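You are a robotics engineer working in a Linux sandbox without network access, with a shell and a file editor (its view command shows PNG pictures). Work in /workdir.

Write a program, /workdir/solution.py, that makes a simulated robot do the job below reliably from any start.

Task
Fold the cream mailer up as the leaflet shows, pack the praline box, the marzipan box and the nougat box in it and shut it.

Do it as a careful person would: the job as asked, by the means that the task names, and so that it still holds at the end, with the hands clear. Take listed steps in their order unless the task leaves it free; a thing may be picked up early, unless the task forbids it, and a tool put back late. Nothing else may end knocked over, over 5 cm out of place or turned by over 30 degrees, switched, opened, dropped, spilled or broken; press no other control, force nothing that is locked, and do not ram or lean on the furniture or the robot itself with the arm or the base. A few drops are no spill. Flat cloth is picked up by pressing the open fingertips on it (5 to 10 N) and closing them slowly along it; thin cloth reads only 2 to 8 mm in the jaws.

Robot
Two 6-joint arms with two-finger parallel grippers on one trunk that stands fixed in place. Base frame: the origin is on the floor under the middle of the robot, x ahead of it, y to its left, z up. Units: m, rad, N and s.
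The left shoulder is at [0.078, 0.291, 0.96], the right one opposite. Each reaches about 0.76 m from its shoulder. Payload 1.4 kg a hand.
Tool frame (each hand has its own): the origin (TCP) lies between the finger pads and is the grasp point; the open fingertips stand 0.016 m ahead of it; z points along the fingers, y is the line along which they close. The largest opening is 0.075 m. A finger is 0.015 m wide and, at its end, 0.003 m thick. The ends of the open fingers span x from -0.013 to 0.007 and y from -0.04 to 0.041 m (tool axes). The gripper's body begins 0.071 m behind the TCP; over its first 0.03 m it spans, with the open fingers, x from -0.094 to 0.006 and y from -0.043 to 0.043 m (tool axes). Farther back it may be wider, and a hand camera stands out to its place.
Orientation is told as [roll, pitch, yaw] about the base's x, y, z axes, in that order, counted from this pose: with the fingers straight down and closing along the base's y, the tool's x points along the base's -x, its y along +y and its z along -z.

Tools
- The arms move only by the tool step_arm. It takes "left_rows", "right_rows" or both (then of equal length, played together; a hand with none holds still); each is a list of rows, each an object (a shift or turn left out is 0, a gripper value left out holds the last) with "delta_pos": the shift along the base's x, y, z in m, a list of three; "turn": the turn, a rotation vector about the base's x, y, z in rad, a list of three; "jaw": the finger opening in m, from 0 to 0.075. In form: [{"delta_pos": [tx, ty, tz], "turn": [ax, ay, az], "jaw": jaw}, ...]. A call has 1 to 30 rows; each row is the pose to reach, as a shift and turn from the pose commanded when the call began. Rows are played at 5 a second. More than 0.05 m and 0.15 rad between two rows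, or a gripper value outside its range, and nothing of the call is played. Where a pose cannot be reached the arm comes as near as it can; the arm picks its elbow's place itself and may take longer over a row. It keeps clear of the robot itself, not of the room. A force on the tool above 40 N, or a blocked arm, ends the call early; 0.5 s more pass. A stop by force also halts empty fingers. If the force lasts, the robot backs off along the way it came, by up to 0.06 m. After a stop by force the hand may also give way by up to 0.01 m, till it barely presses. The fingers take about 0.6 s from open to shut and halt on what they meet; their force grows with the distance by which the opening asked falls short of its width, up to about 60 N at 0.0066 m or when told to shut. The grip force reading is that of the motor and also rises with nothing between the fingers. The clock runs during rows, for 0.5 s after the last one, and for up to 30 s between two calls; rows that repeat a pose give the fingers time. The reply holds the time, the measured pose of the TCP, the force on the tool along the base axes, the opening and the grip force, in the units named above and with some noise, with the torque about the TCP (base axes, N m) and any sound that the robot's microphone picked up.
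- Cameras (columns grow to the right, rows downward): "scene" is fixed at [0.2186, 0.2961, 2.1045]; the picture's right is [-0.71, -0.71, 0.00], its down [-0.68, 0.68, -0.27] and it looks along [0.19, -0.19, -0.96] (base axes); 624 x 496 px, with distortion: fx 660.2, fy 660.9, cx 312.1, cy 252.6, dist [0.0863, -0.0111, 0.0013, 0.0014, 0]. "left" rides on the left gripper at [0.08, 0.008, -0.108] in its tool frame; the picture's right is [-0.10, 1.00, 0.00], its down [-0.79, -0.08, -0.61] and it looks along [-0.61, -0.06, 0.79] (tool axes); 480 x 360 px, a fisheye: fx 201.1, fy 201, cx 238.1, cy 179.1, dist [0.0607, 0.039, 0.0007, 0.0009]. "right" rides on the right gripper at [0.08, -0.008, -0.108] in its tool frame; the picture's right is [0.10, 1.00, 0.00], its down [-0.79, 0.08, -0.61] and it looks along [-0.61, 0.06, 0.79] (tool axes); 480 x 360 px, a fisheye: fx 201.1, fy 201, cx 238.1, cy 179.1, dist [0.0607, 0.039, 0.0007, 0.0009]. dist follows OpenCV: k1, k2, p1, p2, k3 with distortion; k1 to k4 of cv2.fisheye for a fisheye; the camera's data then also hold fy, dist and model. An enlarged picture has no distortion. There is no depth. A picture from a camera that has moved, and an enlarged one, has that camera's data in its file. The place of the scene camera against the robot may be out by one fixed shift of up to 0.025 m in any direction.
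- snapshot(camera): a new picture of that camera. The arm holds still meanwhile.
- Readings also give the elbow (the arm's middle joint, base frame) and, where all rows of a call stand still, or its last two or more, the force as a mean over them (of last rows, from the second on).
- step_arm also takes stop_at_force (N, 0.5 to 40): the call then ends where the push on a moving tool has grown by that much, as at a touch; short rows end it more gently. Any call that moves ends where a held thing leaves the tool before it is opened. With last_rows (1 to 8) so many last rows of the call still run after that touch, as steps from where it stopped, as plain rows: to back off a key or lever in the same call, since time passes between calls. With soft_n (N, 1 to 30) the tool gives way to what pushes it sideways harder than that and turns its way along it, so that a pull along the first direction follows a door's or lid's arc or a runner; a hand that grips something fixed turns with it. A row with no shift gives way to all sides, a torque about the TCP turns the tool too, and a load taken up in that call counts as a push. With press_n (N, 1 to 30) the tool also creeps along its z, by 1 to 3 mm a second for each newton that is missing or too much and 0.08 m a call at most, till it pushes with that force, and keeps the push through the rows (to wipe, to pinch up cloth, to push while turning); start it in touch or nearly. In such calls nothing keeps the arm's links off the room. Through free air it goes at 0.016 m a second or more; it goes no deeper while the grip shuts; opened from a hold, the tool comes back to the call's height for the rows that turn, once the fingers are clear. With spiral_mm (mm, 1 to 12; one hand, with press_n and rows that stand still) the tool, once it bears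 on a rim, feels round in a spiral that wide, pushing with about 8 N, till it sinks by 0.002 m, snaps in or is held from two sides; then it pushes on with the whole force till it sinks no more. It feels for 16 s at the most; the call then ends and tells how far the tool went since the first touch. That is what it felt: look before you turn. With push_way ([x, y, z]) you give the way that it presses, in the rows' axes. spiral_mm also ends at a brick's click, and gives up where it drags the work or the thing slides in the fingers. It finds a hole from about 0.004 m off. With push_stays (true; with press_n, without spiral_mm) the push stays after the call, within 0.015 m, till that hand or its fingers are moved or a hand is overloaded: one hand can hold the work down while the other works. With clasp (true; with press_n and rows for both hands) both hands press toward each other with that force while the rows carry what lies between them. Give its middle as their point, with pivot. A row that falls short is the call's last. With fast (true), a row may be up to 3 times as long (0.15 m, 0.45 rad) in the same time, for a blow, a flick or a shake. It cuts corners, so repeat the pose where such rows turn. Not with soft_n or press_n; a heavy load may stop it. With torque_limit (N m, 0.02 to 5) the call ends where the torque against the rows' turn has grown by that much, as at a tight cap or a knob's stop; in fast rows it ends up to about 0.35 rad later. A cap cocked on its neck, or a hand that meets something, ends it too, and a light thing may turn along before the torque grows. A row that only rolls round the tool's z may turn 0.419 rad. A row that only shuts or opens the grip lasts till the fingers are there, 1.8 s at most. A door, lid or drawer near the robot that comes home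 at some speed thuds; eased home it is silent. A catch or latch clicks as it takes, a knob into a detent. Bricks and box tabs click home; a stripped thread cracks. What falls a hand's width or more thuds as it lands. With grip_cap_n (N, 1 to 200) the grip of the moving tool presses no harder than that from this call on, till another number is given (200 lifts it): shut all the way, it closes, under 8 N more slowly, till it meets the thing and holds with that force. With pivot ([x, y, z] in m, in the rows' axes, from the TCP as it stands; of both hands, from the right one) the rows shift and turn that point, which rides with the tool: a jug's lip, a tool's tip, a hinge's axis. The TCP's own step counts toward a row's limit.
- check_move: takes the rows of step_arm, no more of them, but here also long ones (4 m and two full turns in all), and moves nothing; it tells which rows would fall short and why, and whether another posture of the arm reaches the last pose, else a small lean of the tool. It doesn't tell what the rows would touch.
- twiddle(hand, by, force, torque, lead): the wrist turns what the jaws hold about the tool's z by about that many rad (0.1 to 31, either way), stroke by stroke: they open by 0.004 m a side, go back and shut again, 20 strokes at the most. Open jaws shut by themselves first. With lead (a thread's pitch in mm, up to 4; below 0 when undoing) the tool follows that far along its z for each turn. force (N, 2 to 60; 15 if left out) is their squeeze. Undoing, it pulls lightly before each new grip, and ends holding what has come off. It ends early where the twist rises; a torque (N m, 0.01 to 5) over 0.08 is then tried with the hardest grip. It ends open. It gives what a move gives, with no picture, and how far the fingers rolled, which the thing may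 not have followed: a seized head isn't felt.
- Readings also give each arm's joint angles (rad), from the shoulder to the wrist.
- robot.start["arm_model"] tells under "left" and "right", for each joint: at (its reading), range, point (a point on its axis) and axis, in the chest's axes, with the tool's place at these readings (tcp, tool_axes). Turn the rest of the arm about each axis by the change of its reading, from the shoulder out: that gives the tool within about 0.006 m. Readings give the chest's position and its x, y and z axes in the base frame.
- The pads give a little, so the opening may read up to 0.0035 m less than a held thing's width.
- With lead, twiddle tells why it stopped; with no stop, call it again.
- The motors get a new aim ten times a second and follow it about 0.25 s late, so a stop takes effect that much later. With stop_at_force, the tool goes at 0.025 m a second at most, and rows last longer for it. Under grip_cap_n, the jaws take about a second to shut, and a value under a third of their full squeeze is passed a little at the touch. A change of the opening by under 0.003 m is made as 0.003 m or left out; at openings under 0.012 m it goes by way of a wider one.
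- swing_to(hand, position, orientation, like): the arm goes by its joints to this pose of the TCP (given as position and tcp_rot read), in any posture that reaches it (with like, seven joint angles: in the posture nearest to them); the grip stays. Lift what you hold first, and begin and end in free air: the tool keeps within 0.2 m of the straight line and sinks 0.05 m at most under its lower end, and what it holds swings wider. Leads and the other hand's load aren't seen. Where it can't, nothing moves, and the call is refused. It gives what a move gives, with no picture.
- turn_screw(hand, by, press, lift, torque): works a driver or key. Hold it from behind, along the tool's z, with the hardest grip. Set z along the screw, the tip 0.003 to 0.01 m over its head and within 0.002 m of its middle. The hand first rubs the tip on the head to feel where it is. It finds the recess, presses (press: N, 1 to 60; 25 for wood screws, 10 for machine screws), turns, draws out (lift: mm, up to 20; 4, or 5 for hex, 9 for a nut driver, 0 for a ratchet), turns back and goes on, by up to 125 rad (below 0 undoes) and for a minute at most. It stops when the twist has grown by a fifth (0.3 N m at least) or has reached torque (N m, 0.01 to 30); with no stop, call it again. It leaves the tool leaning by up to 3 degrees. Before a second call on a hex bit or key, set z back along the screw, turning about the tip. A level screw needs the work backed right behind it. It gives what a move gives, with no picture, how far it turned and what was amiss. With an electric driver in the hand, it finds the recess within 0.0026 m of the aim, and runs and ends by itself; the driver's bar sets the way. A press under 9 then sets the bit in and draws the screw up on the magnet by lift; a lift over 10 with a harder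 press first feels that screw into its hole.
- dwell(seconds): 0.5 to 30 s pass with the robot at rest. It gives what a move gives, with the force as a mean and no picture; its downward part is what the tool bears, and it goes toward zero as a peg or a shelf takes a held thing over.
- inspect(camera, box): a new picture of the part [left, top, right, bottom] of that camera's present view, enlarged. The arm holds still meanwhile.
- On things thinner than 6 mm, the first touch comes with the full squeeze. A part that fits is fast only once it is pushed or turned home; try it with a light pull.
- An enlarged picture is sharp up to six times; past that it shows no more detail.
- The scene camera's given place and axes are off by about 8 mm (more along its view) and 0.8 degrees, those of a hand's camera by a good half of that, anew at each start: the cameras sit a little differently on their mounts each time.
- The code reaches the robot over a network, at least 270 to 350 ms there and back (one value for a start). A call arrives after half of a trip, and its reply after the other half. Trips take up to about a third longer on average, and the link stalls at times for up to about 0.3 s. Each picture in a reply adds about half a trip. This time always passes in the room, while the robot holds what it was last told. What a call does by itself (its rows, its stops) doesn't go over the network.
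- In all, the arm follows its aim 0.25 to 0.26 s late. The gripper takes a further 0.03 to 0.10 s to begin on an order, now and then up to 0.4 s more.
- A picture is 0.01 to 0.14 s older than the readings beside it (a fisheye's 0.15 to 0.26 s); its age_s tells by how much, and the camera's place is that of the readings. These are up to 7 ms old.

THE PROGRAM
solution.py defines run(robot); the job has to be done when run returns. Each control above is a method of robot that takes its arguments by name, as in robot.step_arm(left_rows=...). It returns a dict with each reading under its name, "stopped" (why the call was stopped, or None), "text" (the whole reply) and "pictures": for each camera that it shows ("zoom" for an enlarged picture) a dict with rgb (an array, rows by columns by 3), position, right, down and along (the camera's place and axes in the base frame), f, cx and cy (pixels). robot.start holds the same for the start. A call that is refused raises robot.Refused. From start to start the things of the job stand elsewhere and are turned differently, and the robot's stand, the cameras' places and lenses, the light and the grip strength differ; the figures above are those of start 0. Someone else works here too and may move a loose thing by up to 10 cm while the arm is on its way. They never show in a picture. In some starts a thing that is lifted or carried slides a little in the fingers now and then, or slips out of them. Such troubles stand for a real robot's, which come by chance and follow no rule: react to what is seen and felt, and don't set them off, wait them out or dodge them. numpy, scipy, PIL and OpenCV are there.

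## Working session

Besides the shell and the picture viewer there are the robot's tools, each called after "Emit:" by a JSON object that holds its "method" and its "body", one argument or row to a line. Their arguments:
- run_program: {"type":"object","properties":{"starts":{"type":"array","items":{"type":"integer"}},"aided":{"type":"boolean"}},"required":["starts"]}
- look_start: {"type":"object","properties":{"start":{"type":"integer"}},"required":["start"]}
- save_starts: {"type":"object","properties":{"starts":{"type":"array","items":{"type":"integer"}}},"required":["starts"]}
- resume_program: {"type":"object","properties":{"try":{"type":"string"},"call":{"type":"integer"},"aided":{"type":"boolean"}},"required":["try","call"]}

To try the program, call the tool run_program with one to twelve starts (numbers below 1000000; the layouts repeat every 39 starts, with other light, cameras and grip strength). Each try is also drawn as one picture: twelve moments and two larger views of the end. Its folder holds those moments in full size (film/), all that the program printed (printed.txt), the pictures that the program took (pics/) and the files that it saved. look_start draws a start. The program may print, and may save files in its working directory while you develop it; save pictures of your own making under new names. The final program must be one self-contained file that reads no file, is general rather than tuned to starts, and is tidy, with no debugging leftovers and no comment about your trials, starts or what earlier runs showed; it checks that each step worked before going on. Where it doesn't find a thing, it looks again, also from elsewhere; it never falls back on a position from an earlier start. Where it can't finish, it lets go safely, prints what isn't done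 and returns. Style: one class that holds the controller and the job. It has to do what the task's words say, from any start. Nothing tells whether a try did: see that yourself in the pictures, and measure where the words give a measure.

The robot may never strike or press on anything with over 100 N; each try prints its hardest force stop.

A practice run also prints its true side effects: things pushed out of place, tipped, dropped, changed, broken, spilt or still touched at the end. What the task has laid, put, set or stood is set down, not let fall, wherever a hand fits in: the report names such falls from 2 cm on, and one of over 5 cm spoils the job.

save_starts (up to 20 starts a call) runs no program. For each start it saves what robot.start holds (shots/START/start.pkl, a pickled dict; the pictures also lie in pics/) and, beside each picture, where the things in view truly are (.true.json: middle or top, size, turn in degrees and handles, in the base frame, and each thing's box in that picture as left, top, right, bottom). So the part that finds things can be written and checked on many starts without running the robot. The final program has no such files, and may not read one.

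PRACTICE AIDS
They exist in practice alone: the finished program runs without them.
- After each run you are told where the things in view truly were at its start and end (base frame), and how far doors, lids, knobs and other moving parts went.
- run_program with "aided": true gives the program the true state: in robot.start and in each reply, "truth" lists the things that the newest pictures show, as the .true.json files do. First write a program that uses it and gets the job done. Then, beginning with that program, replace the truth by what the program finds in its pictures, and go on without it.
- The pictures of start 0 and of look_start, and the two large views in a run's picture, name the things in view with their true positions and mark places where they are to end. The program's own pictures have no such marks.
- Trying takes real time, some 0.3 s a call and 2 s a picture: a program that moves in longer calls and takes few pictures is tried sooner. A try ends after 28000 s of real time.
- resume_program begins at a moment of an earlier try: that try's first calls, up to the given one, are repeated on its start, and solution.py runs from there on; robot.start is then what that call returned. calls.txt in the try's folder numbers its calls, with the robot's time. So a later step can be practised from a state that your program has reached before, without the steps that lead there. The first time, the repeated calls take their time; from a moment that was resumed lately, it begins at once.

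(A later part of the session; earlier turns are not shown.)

View /tmp/m.png

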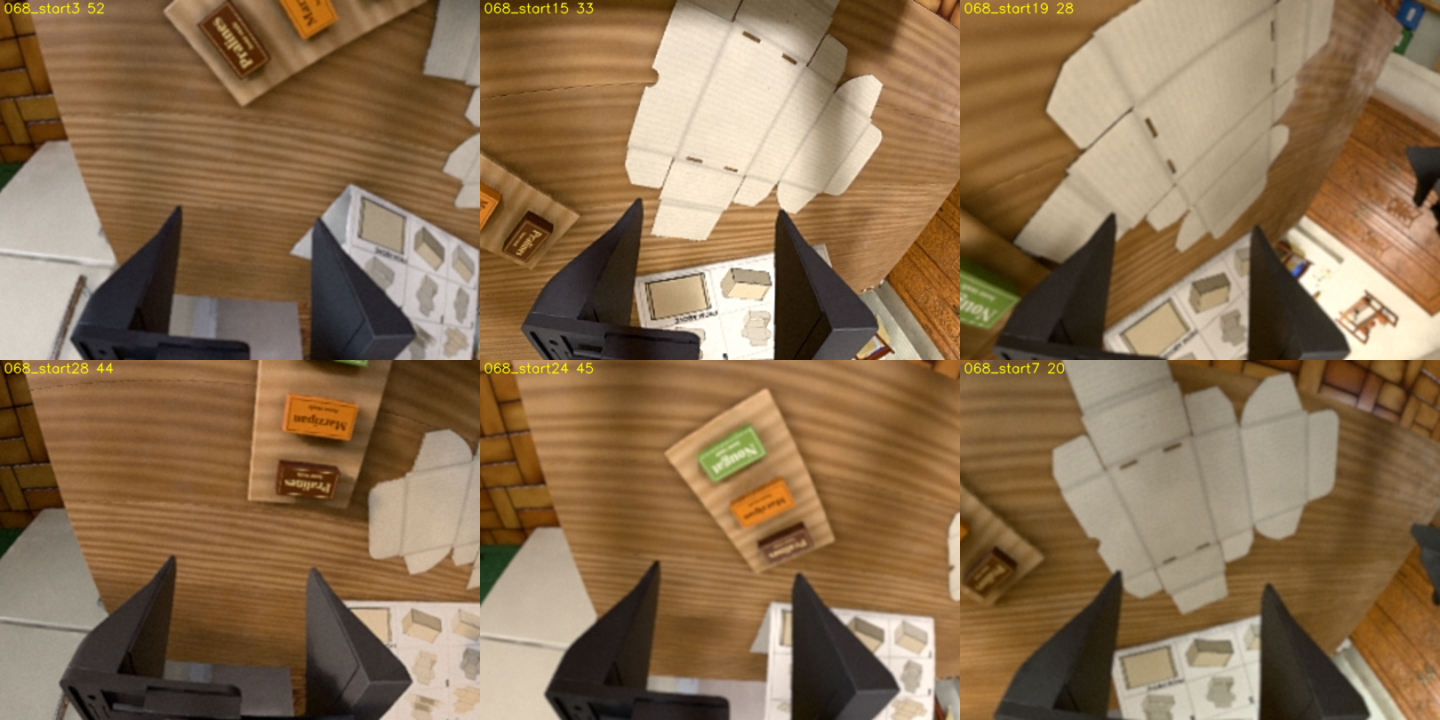

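```bash
cd /workdir; grep -n "def \|^class " dev/job.py | head -200; wc -l dev/job.py; cat dev/exp.py | head -120
```

```text
76:def turn(vector):
80:def linked(axes, points, angles, parents):
92:def turn_of(matrix):
96:def unit(vector):
100:def wrapped(angle):
104:def sind(angle):
108:def cosd(angle):
112:def make_panels():
114:    def whole(half):
141:def outer_edge(name):
149:def raster(outlines, holes=()):
157:def look_up(table, uv, *index):
163:def covered(mask, uv, *index):
167:def make_hand():
183:def make_edges():
229:def project(view, points):
248:def sample(image, pixels):
254:class Setback(Exception):
258:class MailerJob:
259:    def __init__(self, robot):
281:    def learn_arm(self, hand):
295:    def read_pose(self, hand):
299:    def read_joints(self, hand):
303:    def forward(self, hand, q):
309:    def inverse(self, hand, place, axes, q):
321:    def sag(self, hand, q):
326:    def true_pose(self, hand, q, state=None):
334:    def joints_for(self, hand, place, axes, guess):
344:    def pose(self, hand):
347:    def resync(self, hand):
352:    def anchor(self, hand):
360:    def plan(self, hand, aims, pace):
390:    def reach(self, hand, place, axes, guess):
400:    def leverage(self, hand, row):
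405:    def give(self, hand, row):
410:    def command(self, hand, row):
416:    def force(self, hand):
423:    def move(self, ways, pace=30, trimmed=False, cap=200):
435:    def travel(self, ways):
446:    def correct(self, hand, firm=None):
456:    def steer(self, hand, aims, chunk=3, pace=8, within=2.0, tries=3, trimmed=False, cap=200):
469:    def cut_up(self, orders):
480:    def play(self, orders, cap):
512:    def harmless(self, stop):
521:    def fold(self, name):
524:    def set_folds(self, folds):
528:    def basis(self):
531:    def world(self, point):
534:    def local(self, point):
538:    def attitude(heading=0.0, lean_u=0.0, lean_v=0.0):
543:    def aim(self, point, axes=None, jaw=None, force=(0, 0, 0), torque=(0, 0, 0), at=(0, 0, 16), **more):
557:    def frames(self, state=None):
564:    def make_view(self, camera, picture):
576:    def unhidden(self, view):
592:    def snap(self, camera):
595:    def camera_pose(self, view, state):
601:    def seat_camera(self, hand, views):
614:        def seated(change):
617:        def pixels(change, points):
638:    def edge_points(self, rots, shifts, eye, pick=slice(None)):
650:    def crossings(rots, shifts, eye, points):
658:    def edges_in_sight(self, view, state, every=1):
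675:    def pixel_values(image, pixels, *index):
679:    def match_edges(self, view, state, reach):
702:    def edge_maps(view, spread):
713:    def support(self, views, state, moves=np.zeros((1, 2))):
723:    def search(self, views):
727:        def around(k, step):
750:    def sweep(self, views):
765:    def edge_system(self, view, state, match):
781:    def camera_twists(self, view, state):
786:    def loosen(self, shift, yaw, folds=np.zeros(len(NAMES))):
790:    def track(self, views, reaches=(4, 3, 2, 2), start=None):
816:    def top_view(self, view, height, pitch):
826:    def tints(self, view):
828:        def split(colour):
839:    def off_blank(self, points):
843:    def find_table_edge(self, views):
855:    def find_leaflet(self, view):
873:    def treat_evidence(self, view, name):
875:        def above(value, limit, width):
889:    def search_treat(self, view, name, height):
911:    def fit_treat(self, views, name, centre, yaw):
934:    def search_blank(self, view, near=None):
963:    def scene(self, folds, place=None, tip=("front", 0.0)):
973:    def body(self, hand, q, jaw):
981:    def sent_body(self, hand, aim):
986:    def obstacle(self, hand):
989:    def room(self, points, scene, touch, other, least=-np.inf):
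1009:    def slack(self, hand, q):
1015:    def own_room(self, hand, q):
1023:    def rehearse(self, hand, aims, other=None, least=0.0):
1045:    def insist(self, plan, *given):
1056:    def go_to(self, hand, aim):
1058:        def detours(axes):
1089:    def get_to(self, hand, aim):
1098:    def vantage(self, hand, target, far, ahead, aside, spin=0):
1109:    def park(self, hand, first=0):
1120:    def survey(self):
1146:    def lookout(x, y, lean):
1149:    def overview(self):
1162:    def calibrate(self, hand):
1182:    def take_bearings(self, view):
1195:    def apart(first, second):
1199:    def locate(self, views, thorough=False, least=0.3):
1233:    def led(self):
1237:    def free(self):
1240:    def glance(self, hand):
1246:    def look(self):
1257:    def spot_treat(self, view, name):
1270:    def find_treat(self, name):
1283:    def course(self, *stops, step=8):
1293:    def at_rest(self, path):
1303:    def effort(self, name, aim, folds, rests, press):
1317:    def grasp(spot, into, side):
1322:    def pinches(self, name):
1341:    def on_panel(name, grasp, scene, jaw=0.0, back=0.0, **more):
1347:    def find_hold(self, hand, bodies, scenes, spots, force):
1369:    def press(self, hand, aim):
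1374:    def landing(aim):
1379:    def let_go(self, *hands):
1384:    def plan_grip(self, hand, name, start, scenes, bodies):
1397:    def clear_of(name):
1401:    def pinch(self, hand, name, grasp):
1410:    def gripping(self, hand):
1413:    def check_pinch(self, hand):
1417:    def holding(self, hand, scene, press=0.0, **more):
1420:    def lead(self, hand, path, press=0.0, stay=0, heave=lambda folds: 0.0):
1433:    def sprung(self):
1437:    def relax(self, hand):
1440:    def tow(self, hand, goal):
1448:    def release(self, hand):
1454:    def leeway(self, places):
1465:    def suppose(self, places, plan):
1478:    def places_near(self, x, y, yaw, inset=0.07):
1485:    def flat_places(self):
1492:    def arrange(self, plan, places, within=np.inf):
1509:    def bring(self, goal):
1523:    def route(self, goal):
1540:    def plan_slide(self, places):
1572:    def slide(self, places, force=8.0):
1588:    def leant(self, hand, point):
1596:    def by_flap(self, name, axes, far, height, jaw=28, force=(0, 0), aside=0.0, **more):
1603:    def lift_by_edge(self, hand, name, axes, push):
1605:        def at(angle, force=(0, 0), gap=0.0, rows=1):
1620:    def push_over(self, name, axes, first, last, aside=0.0):
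1625:        def at(angle, gap, pushing):
1639:    def bodies(self, hand, aims, other=None):
1644:    def wing_axes(self, aims_for, leans):
1658:    def plan_wing(self):
1667:    def raise_wing(self):
1687:    def plan_back(self):
1704:    def raise_back(self):
1724:    def plan_crease(self, grasp):
1735:    def crease_front(self):
1737:        def plan(start):
1746:        def plan_from_here():
1767:    def plan_push(self):
1783:    def push_aims(self, grasp, angle):
1787:    def farthest(self, hand, name, grasp, first):
1791:    def push_front(self):
1816:    def thread(self, hand, station, keys, ways):
1830:        def blocked(i, first, second):
1851:    def touching(self, name, spot, axes, scene, gap=0.0, force=0.0, back=0.0, **more):
1860:    def swayed(self, name, angle):
1867:    def plan_swing(self, hand, name, last):
1874:        def station(angle, axes):
1882:    def push_spot(self, hand, name):
1888:    def swing_aims(self, hand, name, turning, last):
1894:        def at(angle, gap=0.0, share=0.0, back=0.0, sway=last):
1904:    def swing_flap(self, hand, name, last):
1916:    def roll_aims(self, side, along, lean_v, under):
1924:        def axes(lean):
1956:    def plan_roll(self, hand, other=None):
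1969:    def roll_side(self, hand):
1994:    def find_top(self, hand, u, v, scenes, bodies, inset=0.0):
2008:    def press_top(self, hand, aim, force):
2015:    def plan_side(self, hand, start):
2030:    def loose_ears(self, side):
2033:    def joints_at(self, hand, aim):
2036:    def take_front(self, side):
2038:        def plan():
2050:    def rolled(self, side):
2053:    def press_side(self, hand):
2064:    def latch(self, folds):
2075:    def loose_flaps(self, hand):
2079:    def plan_flaps(self, hand):
2084:        def plan(held, lid):
2102:    def fold_flaps(self, hand):
2113:    def box_places(self):
2116:    def corner_aims(self, u, heading, lean_u):
2122:        def at(lid, tuck, gap=0.0, back=0.0, share=0.0, **more):
2140:    def lid_aims(self, spot, axes):
2142:        def at(lid, gap=0.0, force=0.0, **more):
2149:    def plan_shut(self):
2168:    def shut(self):
2196:    def pick_aims(self, name, way):
2206:    def place_aims(self, name, way, lean):
2213:    def plan_pick(self, name):
2223:    def plan_place(self, name, way):
2388 dev/job.py
import sys, pickle, time, glob
sys.path.insert(0,'/workdir/dev')
from job import *
import job
np.set_printoptions(precision=1,suppress=True,linewidth=170)
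def short(n): return ''.join(w[0] for w in n.replace('cream mailer','').split()).upper() if n!='cream mailer' else 'M'
def jobname(n): return n.replace('cream mailer ','').replace('wall top','top').replace(' wall','').replace('lid wing','wing').replace(' flap','')
g=lambda v:','.join(f'{x:.0f}' for x in v)
class Proxy:
    def __init__(s,robot,J): s._r=robot; s._J=J; s.start=robot.start; s.Refused=robot.Refused
    def __getattr__(s,name):
        def call(**kw):
            J=s._J; J.calls+=1; r=getattr(s._r,name)(**kw); J.take(r)
            with open('log.pkl','ab') as f: pickle.dump(dict(call=J.calls,name=name,reply={k:v for k,v in r.items() if k!='pictures'},state=J.state.copy(),cov=J.cov.astype(np.float32) if name=='snapshot' else None,lens=J.lens,sent=dict(J.sent),last=dict(J.last),T=dict(J.T),reading={k:v for k,v in J.reading.items() if k not in('pictures','text','truth','arm_model')},tag=J.tag,all={k:v for k,v in J.__dict__.items() if k not in('robot','reading')}|dict(reading={k:v for k,v in J.reading.items() if k!='pictures'})),f)
            return r
        return call
class X(MailerJob):
    dry=False
    def draw(s,*a): pass
    def __init__(s,robot,resume=None):
        s.calls=0; s.T={}; s.tag=''
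        if isinstance(resume,tuple):
            d=glob.glob(f'/workdir/runs/{resume[0]}*')[0]; e=[e for e in readlog(d+'/log.pkl') if e['call']==resume[1]][0]
            s.fill(robot); s.__dict__.update(e['all']); s.robot=Proxy(robot,s)
            if e['name'] not in('snapshot','inspect'): s.reading=e['reply']
            if isinstance(s.blocks,list): s.blocks={'platform':PLATFORM,'leaflet':s.blocks[-1]}; true_blocks(s,s.T)
        elif resume:
            s.fill(robot); s.__dict__.update(pickle.load(open(resume,'rb'))); s.robot=Proxy(robot,s)
        else:
            super().__init__(Proxy(robot,s)); s.take(robot.start)
    def fill(s,robot):
        MailerJob.__init__(s,type('R',(),dict(start=pickle.load(open('/workdir/shots/12/start.pkl','rb')))))
    def true_place(s):
        m=s.T['cream mailer']; return np.r_[m['centre'][:2],np.radians(m['yaw'])]
    quiet=False
    def note(s,doing):
        s.tag=doing; print(f"== #{s.calls} {s.reading['clock']:.0f}s {doing}")
        if doing.startswith(s.until) or s.reading["clock"]>s.limit and not doing.startswith(("shutting","folding")): raise SystemExit
    until=(); limit=1e9
    def locate(s,views,*more):
        t=time.process_time(); fit=super().locate(views,*more); s.cpu=time.process_time()-t
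        if s.T and not s.dry:
            m=s.T['cream mailer']; d=s.state[PLACE]-s.true_place(); d[2]=wrapped(d[2])
            o=[f"{short(n)}{t_['now']:.0f}{s.fold(jobname(n))-t_['now']:+.0f}"+('' if n in s.fresh else '?') for n,t_ in s.T.items() if 'now' in t_ and jobname(n) not in s.latched and max(abs(t_['now']),abs(s.fold(jobname(n))))>4]
            print(f"#{s.calls} {''.join(v['hand'][0] for v in views)} fit{fit*100:.0f} {g(s.true_place()*[1000,1000,57.3])} e{g(d*[1000,1000,57.3])}"+(f" tilt{m['tilt']}" if m['tilt'] else ''),*o)
        elif not s.dry: print(f"#{s.calls} fit{fit*100:.0f} {g(s.state[PLACE]*[1000,1000,57.3])}",*[f'{short(n)}{s.fold(n):.0f}' for n in NAMES if n not in s.latched and abs(s.fold(n))>4])
        return fit
    def why(s,h,aim,other=None): return why(s,h,aim,other)
    def peak(s,h,name,folds): s.show([h],f'peak {g(folds.values())}')
    def take(s,r):
        s.fresh={t['name'] for t in r.get('truth',[])}
        s.T.update({t['name']:t for t in r.get('truth',[])})
    def mark(s,name):
        s.tag=name; d={k:v for k,v in s.__dict__.items() if k!='robot'}; d['reading']={k:v for k,v in s.reading.items() if k!='pictures'}
        pickle.dump(d,open(f'{name}.pkl','wb')); print(f'[{name} call {s.calls}]')
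    def truth(s):
        m=s.T.get('cream mailer')
        return ((f"{m['centre'][0]*1000:.0f},{m['centre'][1]*1000:.0f},{m['yaw']:.0f}"+(f" tilt{m['tilt']}" if m['tilt'] else '')) if m else '')+' '+' '.join(f"{short(n)}={t['now']:.0f}{'' if n in s.fresh else '?'}" for n,t in s.T.items() if 'now' in t and abs(t['now'])>1.4)
    def show(s,hands=HANDS,tag=''):
        L=s.reading; o=f"{tag} {L['clock']:.0f}s"
        for h in hands:
            p,R=s.pose(h); at=s.last[h]['at']; pd,Rd=s.true_pose(h,s.last[h]['q'])
            o+=f" {h[0]}={g(s.local(p+R@at))} e={g((p+R@at-pd-Rd@at)@s.basis()*1000)} r={np.degrees(np.linalg.norm(turn_of(R@Rd.T))):.0f} F={','.join(f'{x:.1f}' for x in s.force(h)@s.basis())} w={L[h+'_width']*1000:.0f}"
        ex=[l for l in L['text'].split('\n') if l and not l.startswith(('left_','right_','left joints','right joints','clock','chest'))]
        print(f'#{s.calls}',o,L['stopped'] or '',ex or '','|',s.truth())
    def go(s,left=None,right=None,tag='',quiet=False,free=False,**kw):
        ways={h:(w if isinstance(w,list) else [w]) for h,w in(('left',left),('right',right)) if w is not None}
        ok=s.travel(ways,**kw) if free else s.move(ways,**kw)
        if not quiet or not ok: s.show(ways,tag)
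        return ok
    def st(s,h,aims,tag='',**kw):
        ok=s.steer(h,aims,**kw); s.show([h],tag+f' trim{g(s.trim[h]*1000)}'); return ok
    def use_truth(s):
        for n,t in s.T.items():
            if 'now' in t and n in s.fresh and jobname(n) in NAMES: s.state[FOLD.start+NAMES.index(jobname(n))]=np.radians(t['now']); s.rests[jobname(n)]=s.rests[jobname(n)] if any(CARRIES[NAMES.index(jobname(n)),NAMES.index(v[0])] for v in s.held.values()) else t['now']
    def zoom(s,p,half):
        if not hasattr(s,'cam'): s.cam={k:v for k,v in s.snap('scene').items() if k not in('rgb','smooth')}
        c=s.cam; P=s.world(np.array(p,float)); u=project(c,P); r=half/1000/np.linalg.norm(P-c['place'])*c['f']
        s.robot.inspect(camera='scene',box=[int(max(0,u[0]-r)),int(max(0,u[1]-r*.8)),int(min(623,u[0]+r)),int(min(495,u[1]+r*.8))])
def base(p,yaw=0,pitch=0,roll=0,**kw):
    return dict(point=np.array(p,float),axes=Rotation.from_euler('zyx',[yaw,pitch,roll],degrees=True).as_matrix()@DOWNWARD,**kw)
def readlog(f):
    out=[]
    with open(f,'rb') as h:
        while True:
            try: out.append(pickle.load(h))
            except EOFError: return out

def desc(J,name,p):
    if not p: return 'NONE'
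    h,gr,hold,path=p; o=h[0]
    for f in (path[0],path[-1]):
        a=J.on_panel(name,gr,J.scene(f)); z=-a['axes'][:,2]@J.basis(); o+=f" [{g(f.values())}] up={g(z*100)}"
    return o+f" hold {g(J.local(hold['point'])[:2])} lean {np.degrees(np.arccos(-hold['axes'][2,2])):.0f}"

def why(J,h,aim,other=None):
    """which limit binds for this aim"""
    place=aim['point']-aim['axes']@aim['at']; q,ok=J.joints_for(h,place,aim['axes'],J.chain[h]['rest']); P=J.body(h,q,aim['jaw']); rots,shifts=aim['scene']; touch=aim.get('touch',{})
    reach=np.r_[(TIP[2]-HAND[:,2])*1000,np.full(len(P)-len(HAND),1e3)]; loc=(P-shifts[:,None])@rots
    gaps=np.hypot(look_up(GAPS,loc,np.arange(len(NAMES))[:,None])/2,loc[...,2]*1000)-5; D={}
    part=lambda i:'arm' if i>=len(HAND) else g(HAND[i]*1000)
    for k,n in enumerate(NAMES):
        x=np.where(reach<touch.get(n,0),99,gaps[k]); D[n+'@'+part(x.argmin())]=x.min()
    x=np.where(reach>=touch.get('table',0),(P[:,2]-TABLE)*1000-4,99); D['table@'+part(x.argmin())]=x.min()
    for i,(c,yaw,half) in J.blocks.items():
        x=np.where(reach<touch.get(i,0),99,(np.abs((P-c)@turn(UP*yaw))-half).max(1)*1000-8); D[f'{i}@'+part(x.argmin())]=x.min()
    lim=J.chain[h]['limits']; x=70*(np.minimum(q-lim[:,0],lim[:,1]-q)-(0.1,0.1,0.2,0.08,0.15,0.08)); D[f'joint{x.argmin()}']=x.min() if ok else -99
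    if other is not None: D['other']=other.query(P)[0].min()*1000-22
    return ' '.join(f'{k}={v:.0f}' for k,v in sorted(D.items(),key=lambda x:x[1])[:3])

def true_blocks(J,T):
    for n in TREATS:
        t=T[n]; J.blocks[n]=(np.array(t['centre']),np.radians(t['yaw']),np.array(TREATS[n]))
    t=T['marzipan box']; J.blocks['board']=(np.r_[t['centre'][:2],.725],np.radians(t['yaw']),np.array([.12,.07,.005]))
```

```bash
cd /workdir; cat dev/build.py
```

```text
"""self-contained dev solution: job.py + logging subclass"""
job=open('/workdir/dev/job.py').read(); exp=open('/workdir/dev/exp.py').read()
exp=exp.replace("sys.path.insert(0,'/workdir/dev')\n",'').replace('from job import *\n','').replace('import job\n','')
tail='''
def run(robot):
    global MOST_TRIES
    cv2.setNumThreads(1); out=sys.stdout; sys.stdout=open('out.txt','w',buffering=1); MOST_TRIES=4; X.limit=%d
    try:
        if 'arm_model' not in robot.start or robot.start.get('clock',1)>0.5:
            spec=open('/workdir/dev/resume.txt').read().split('\\n')
            name,call=spec[0].split(); J=X(robot,(name,int(call))); J.tries=Counter(); X.limit=1e9; exec('\\n'.join(spec[1:]))
            print('LEFT',J.work())
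        else:
            J=X(robot); J.do()
        print('END',J.reading['clock'])
    except SystemExit: print('CUT')
    except Exception:
        import traceback; traceback.print_exc(file=sys.stdout)
    sys.stdout=out
'''
import sys
open('/workdir/solution.py','w').write('import os\nos.environ["OMP_NUM_THREADS"]="1"\n'+job+'\n\n'+exp+tail%(int(sys.argv[1]) if len(sys.argv)>1 else 1900))
```

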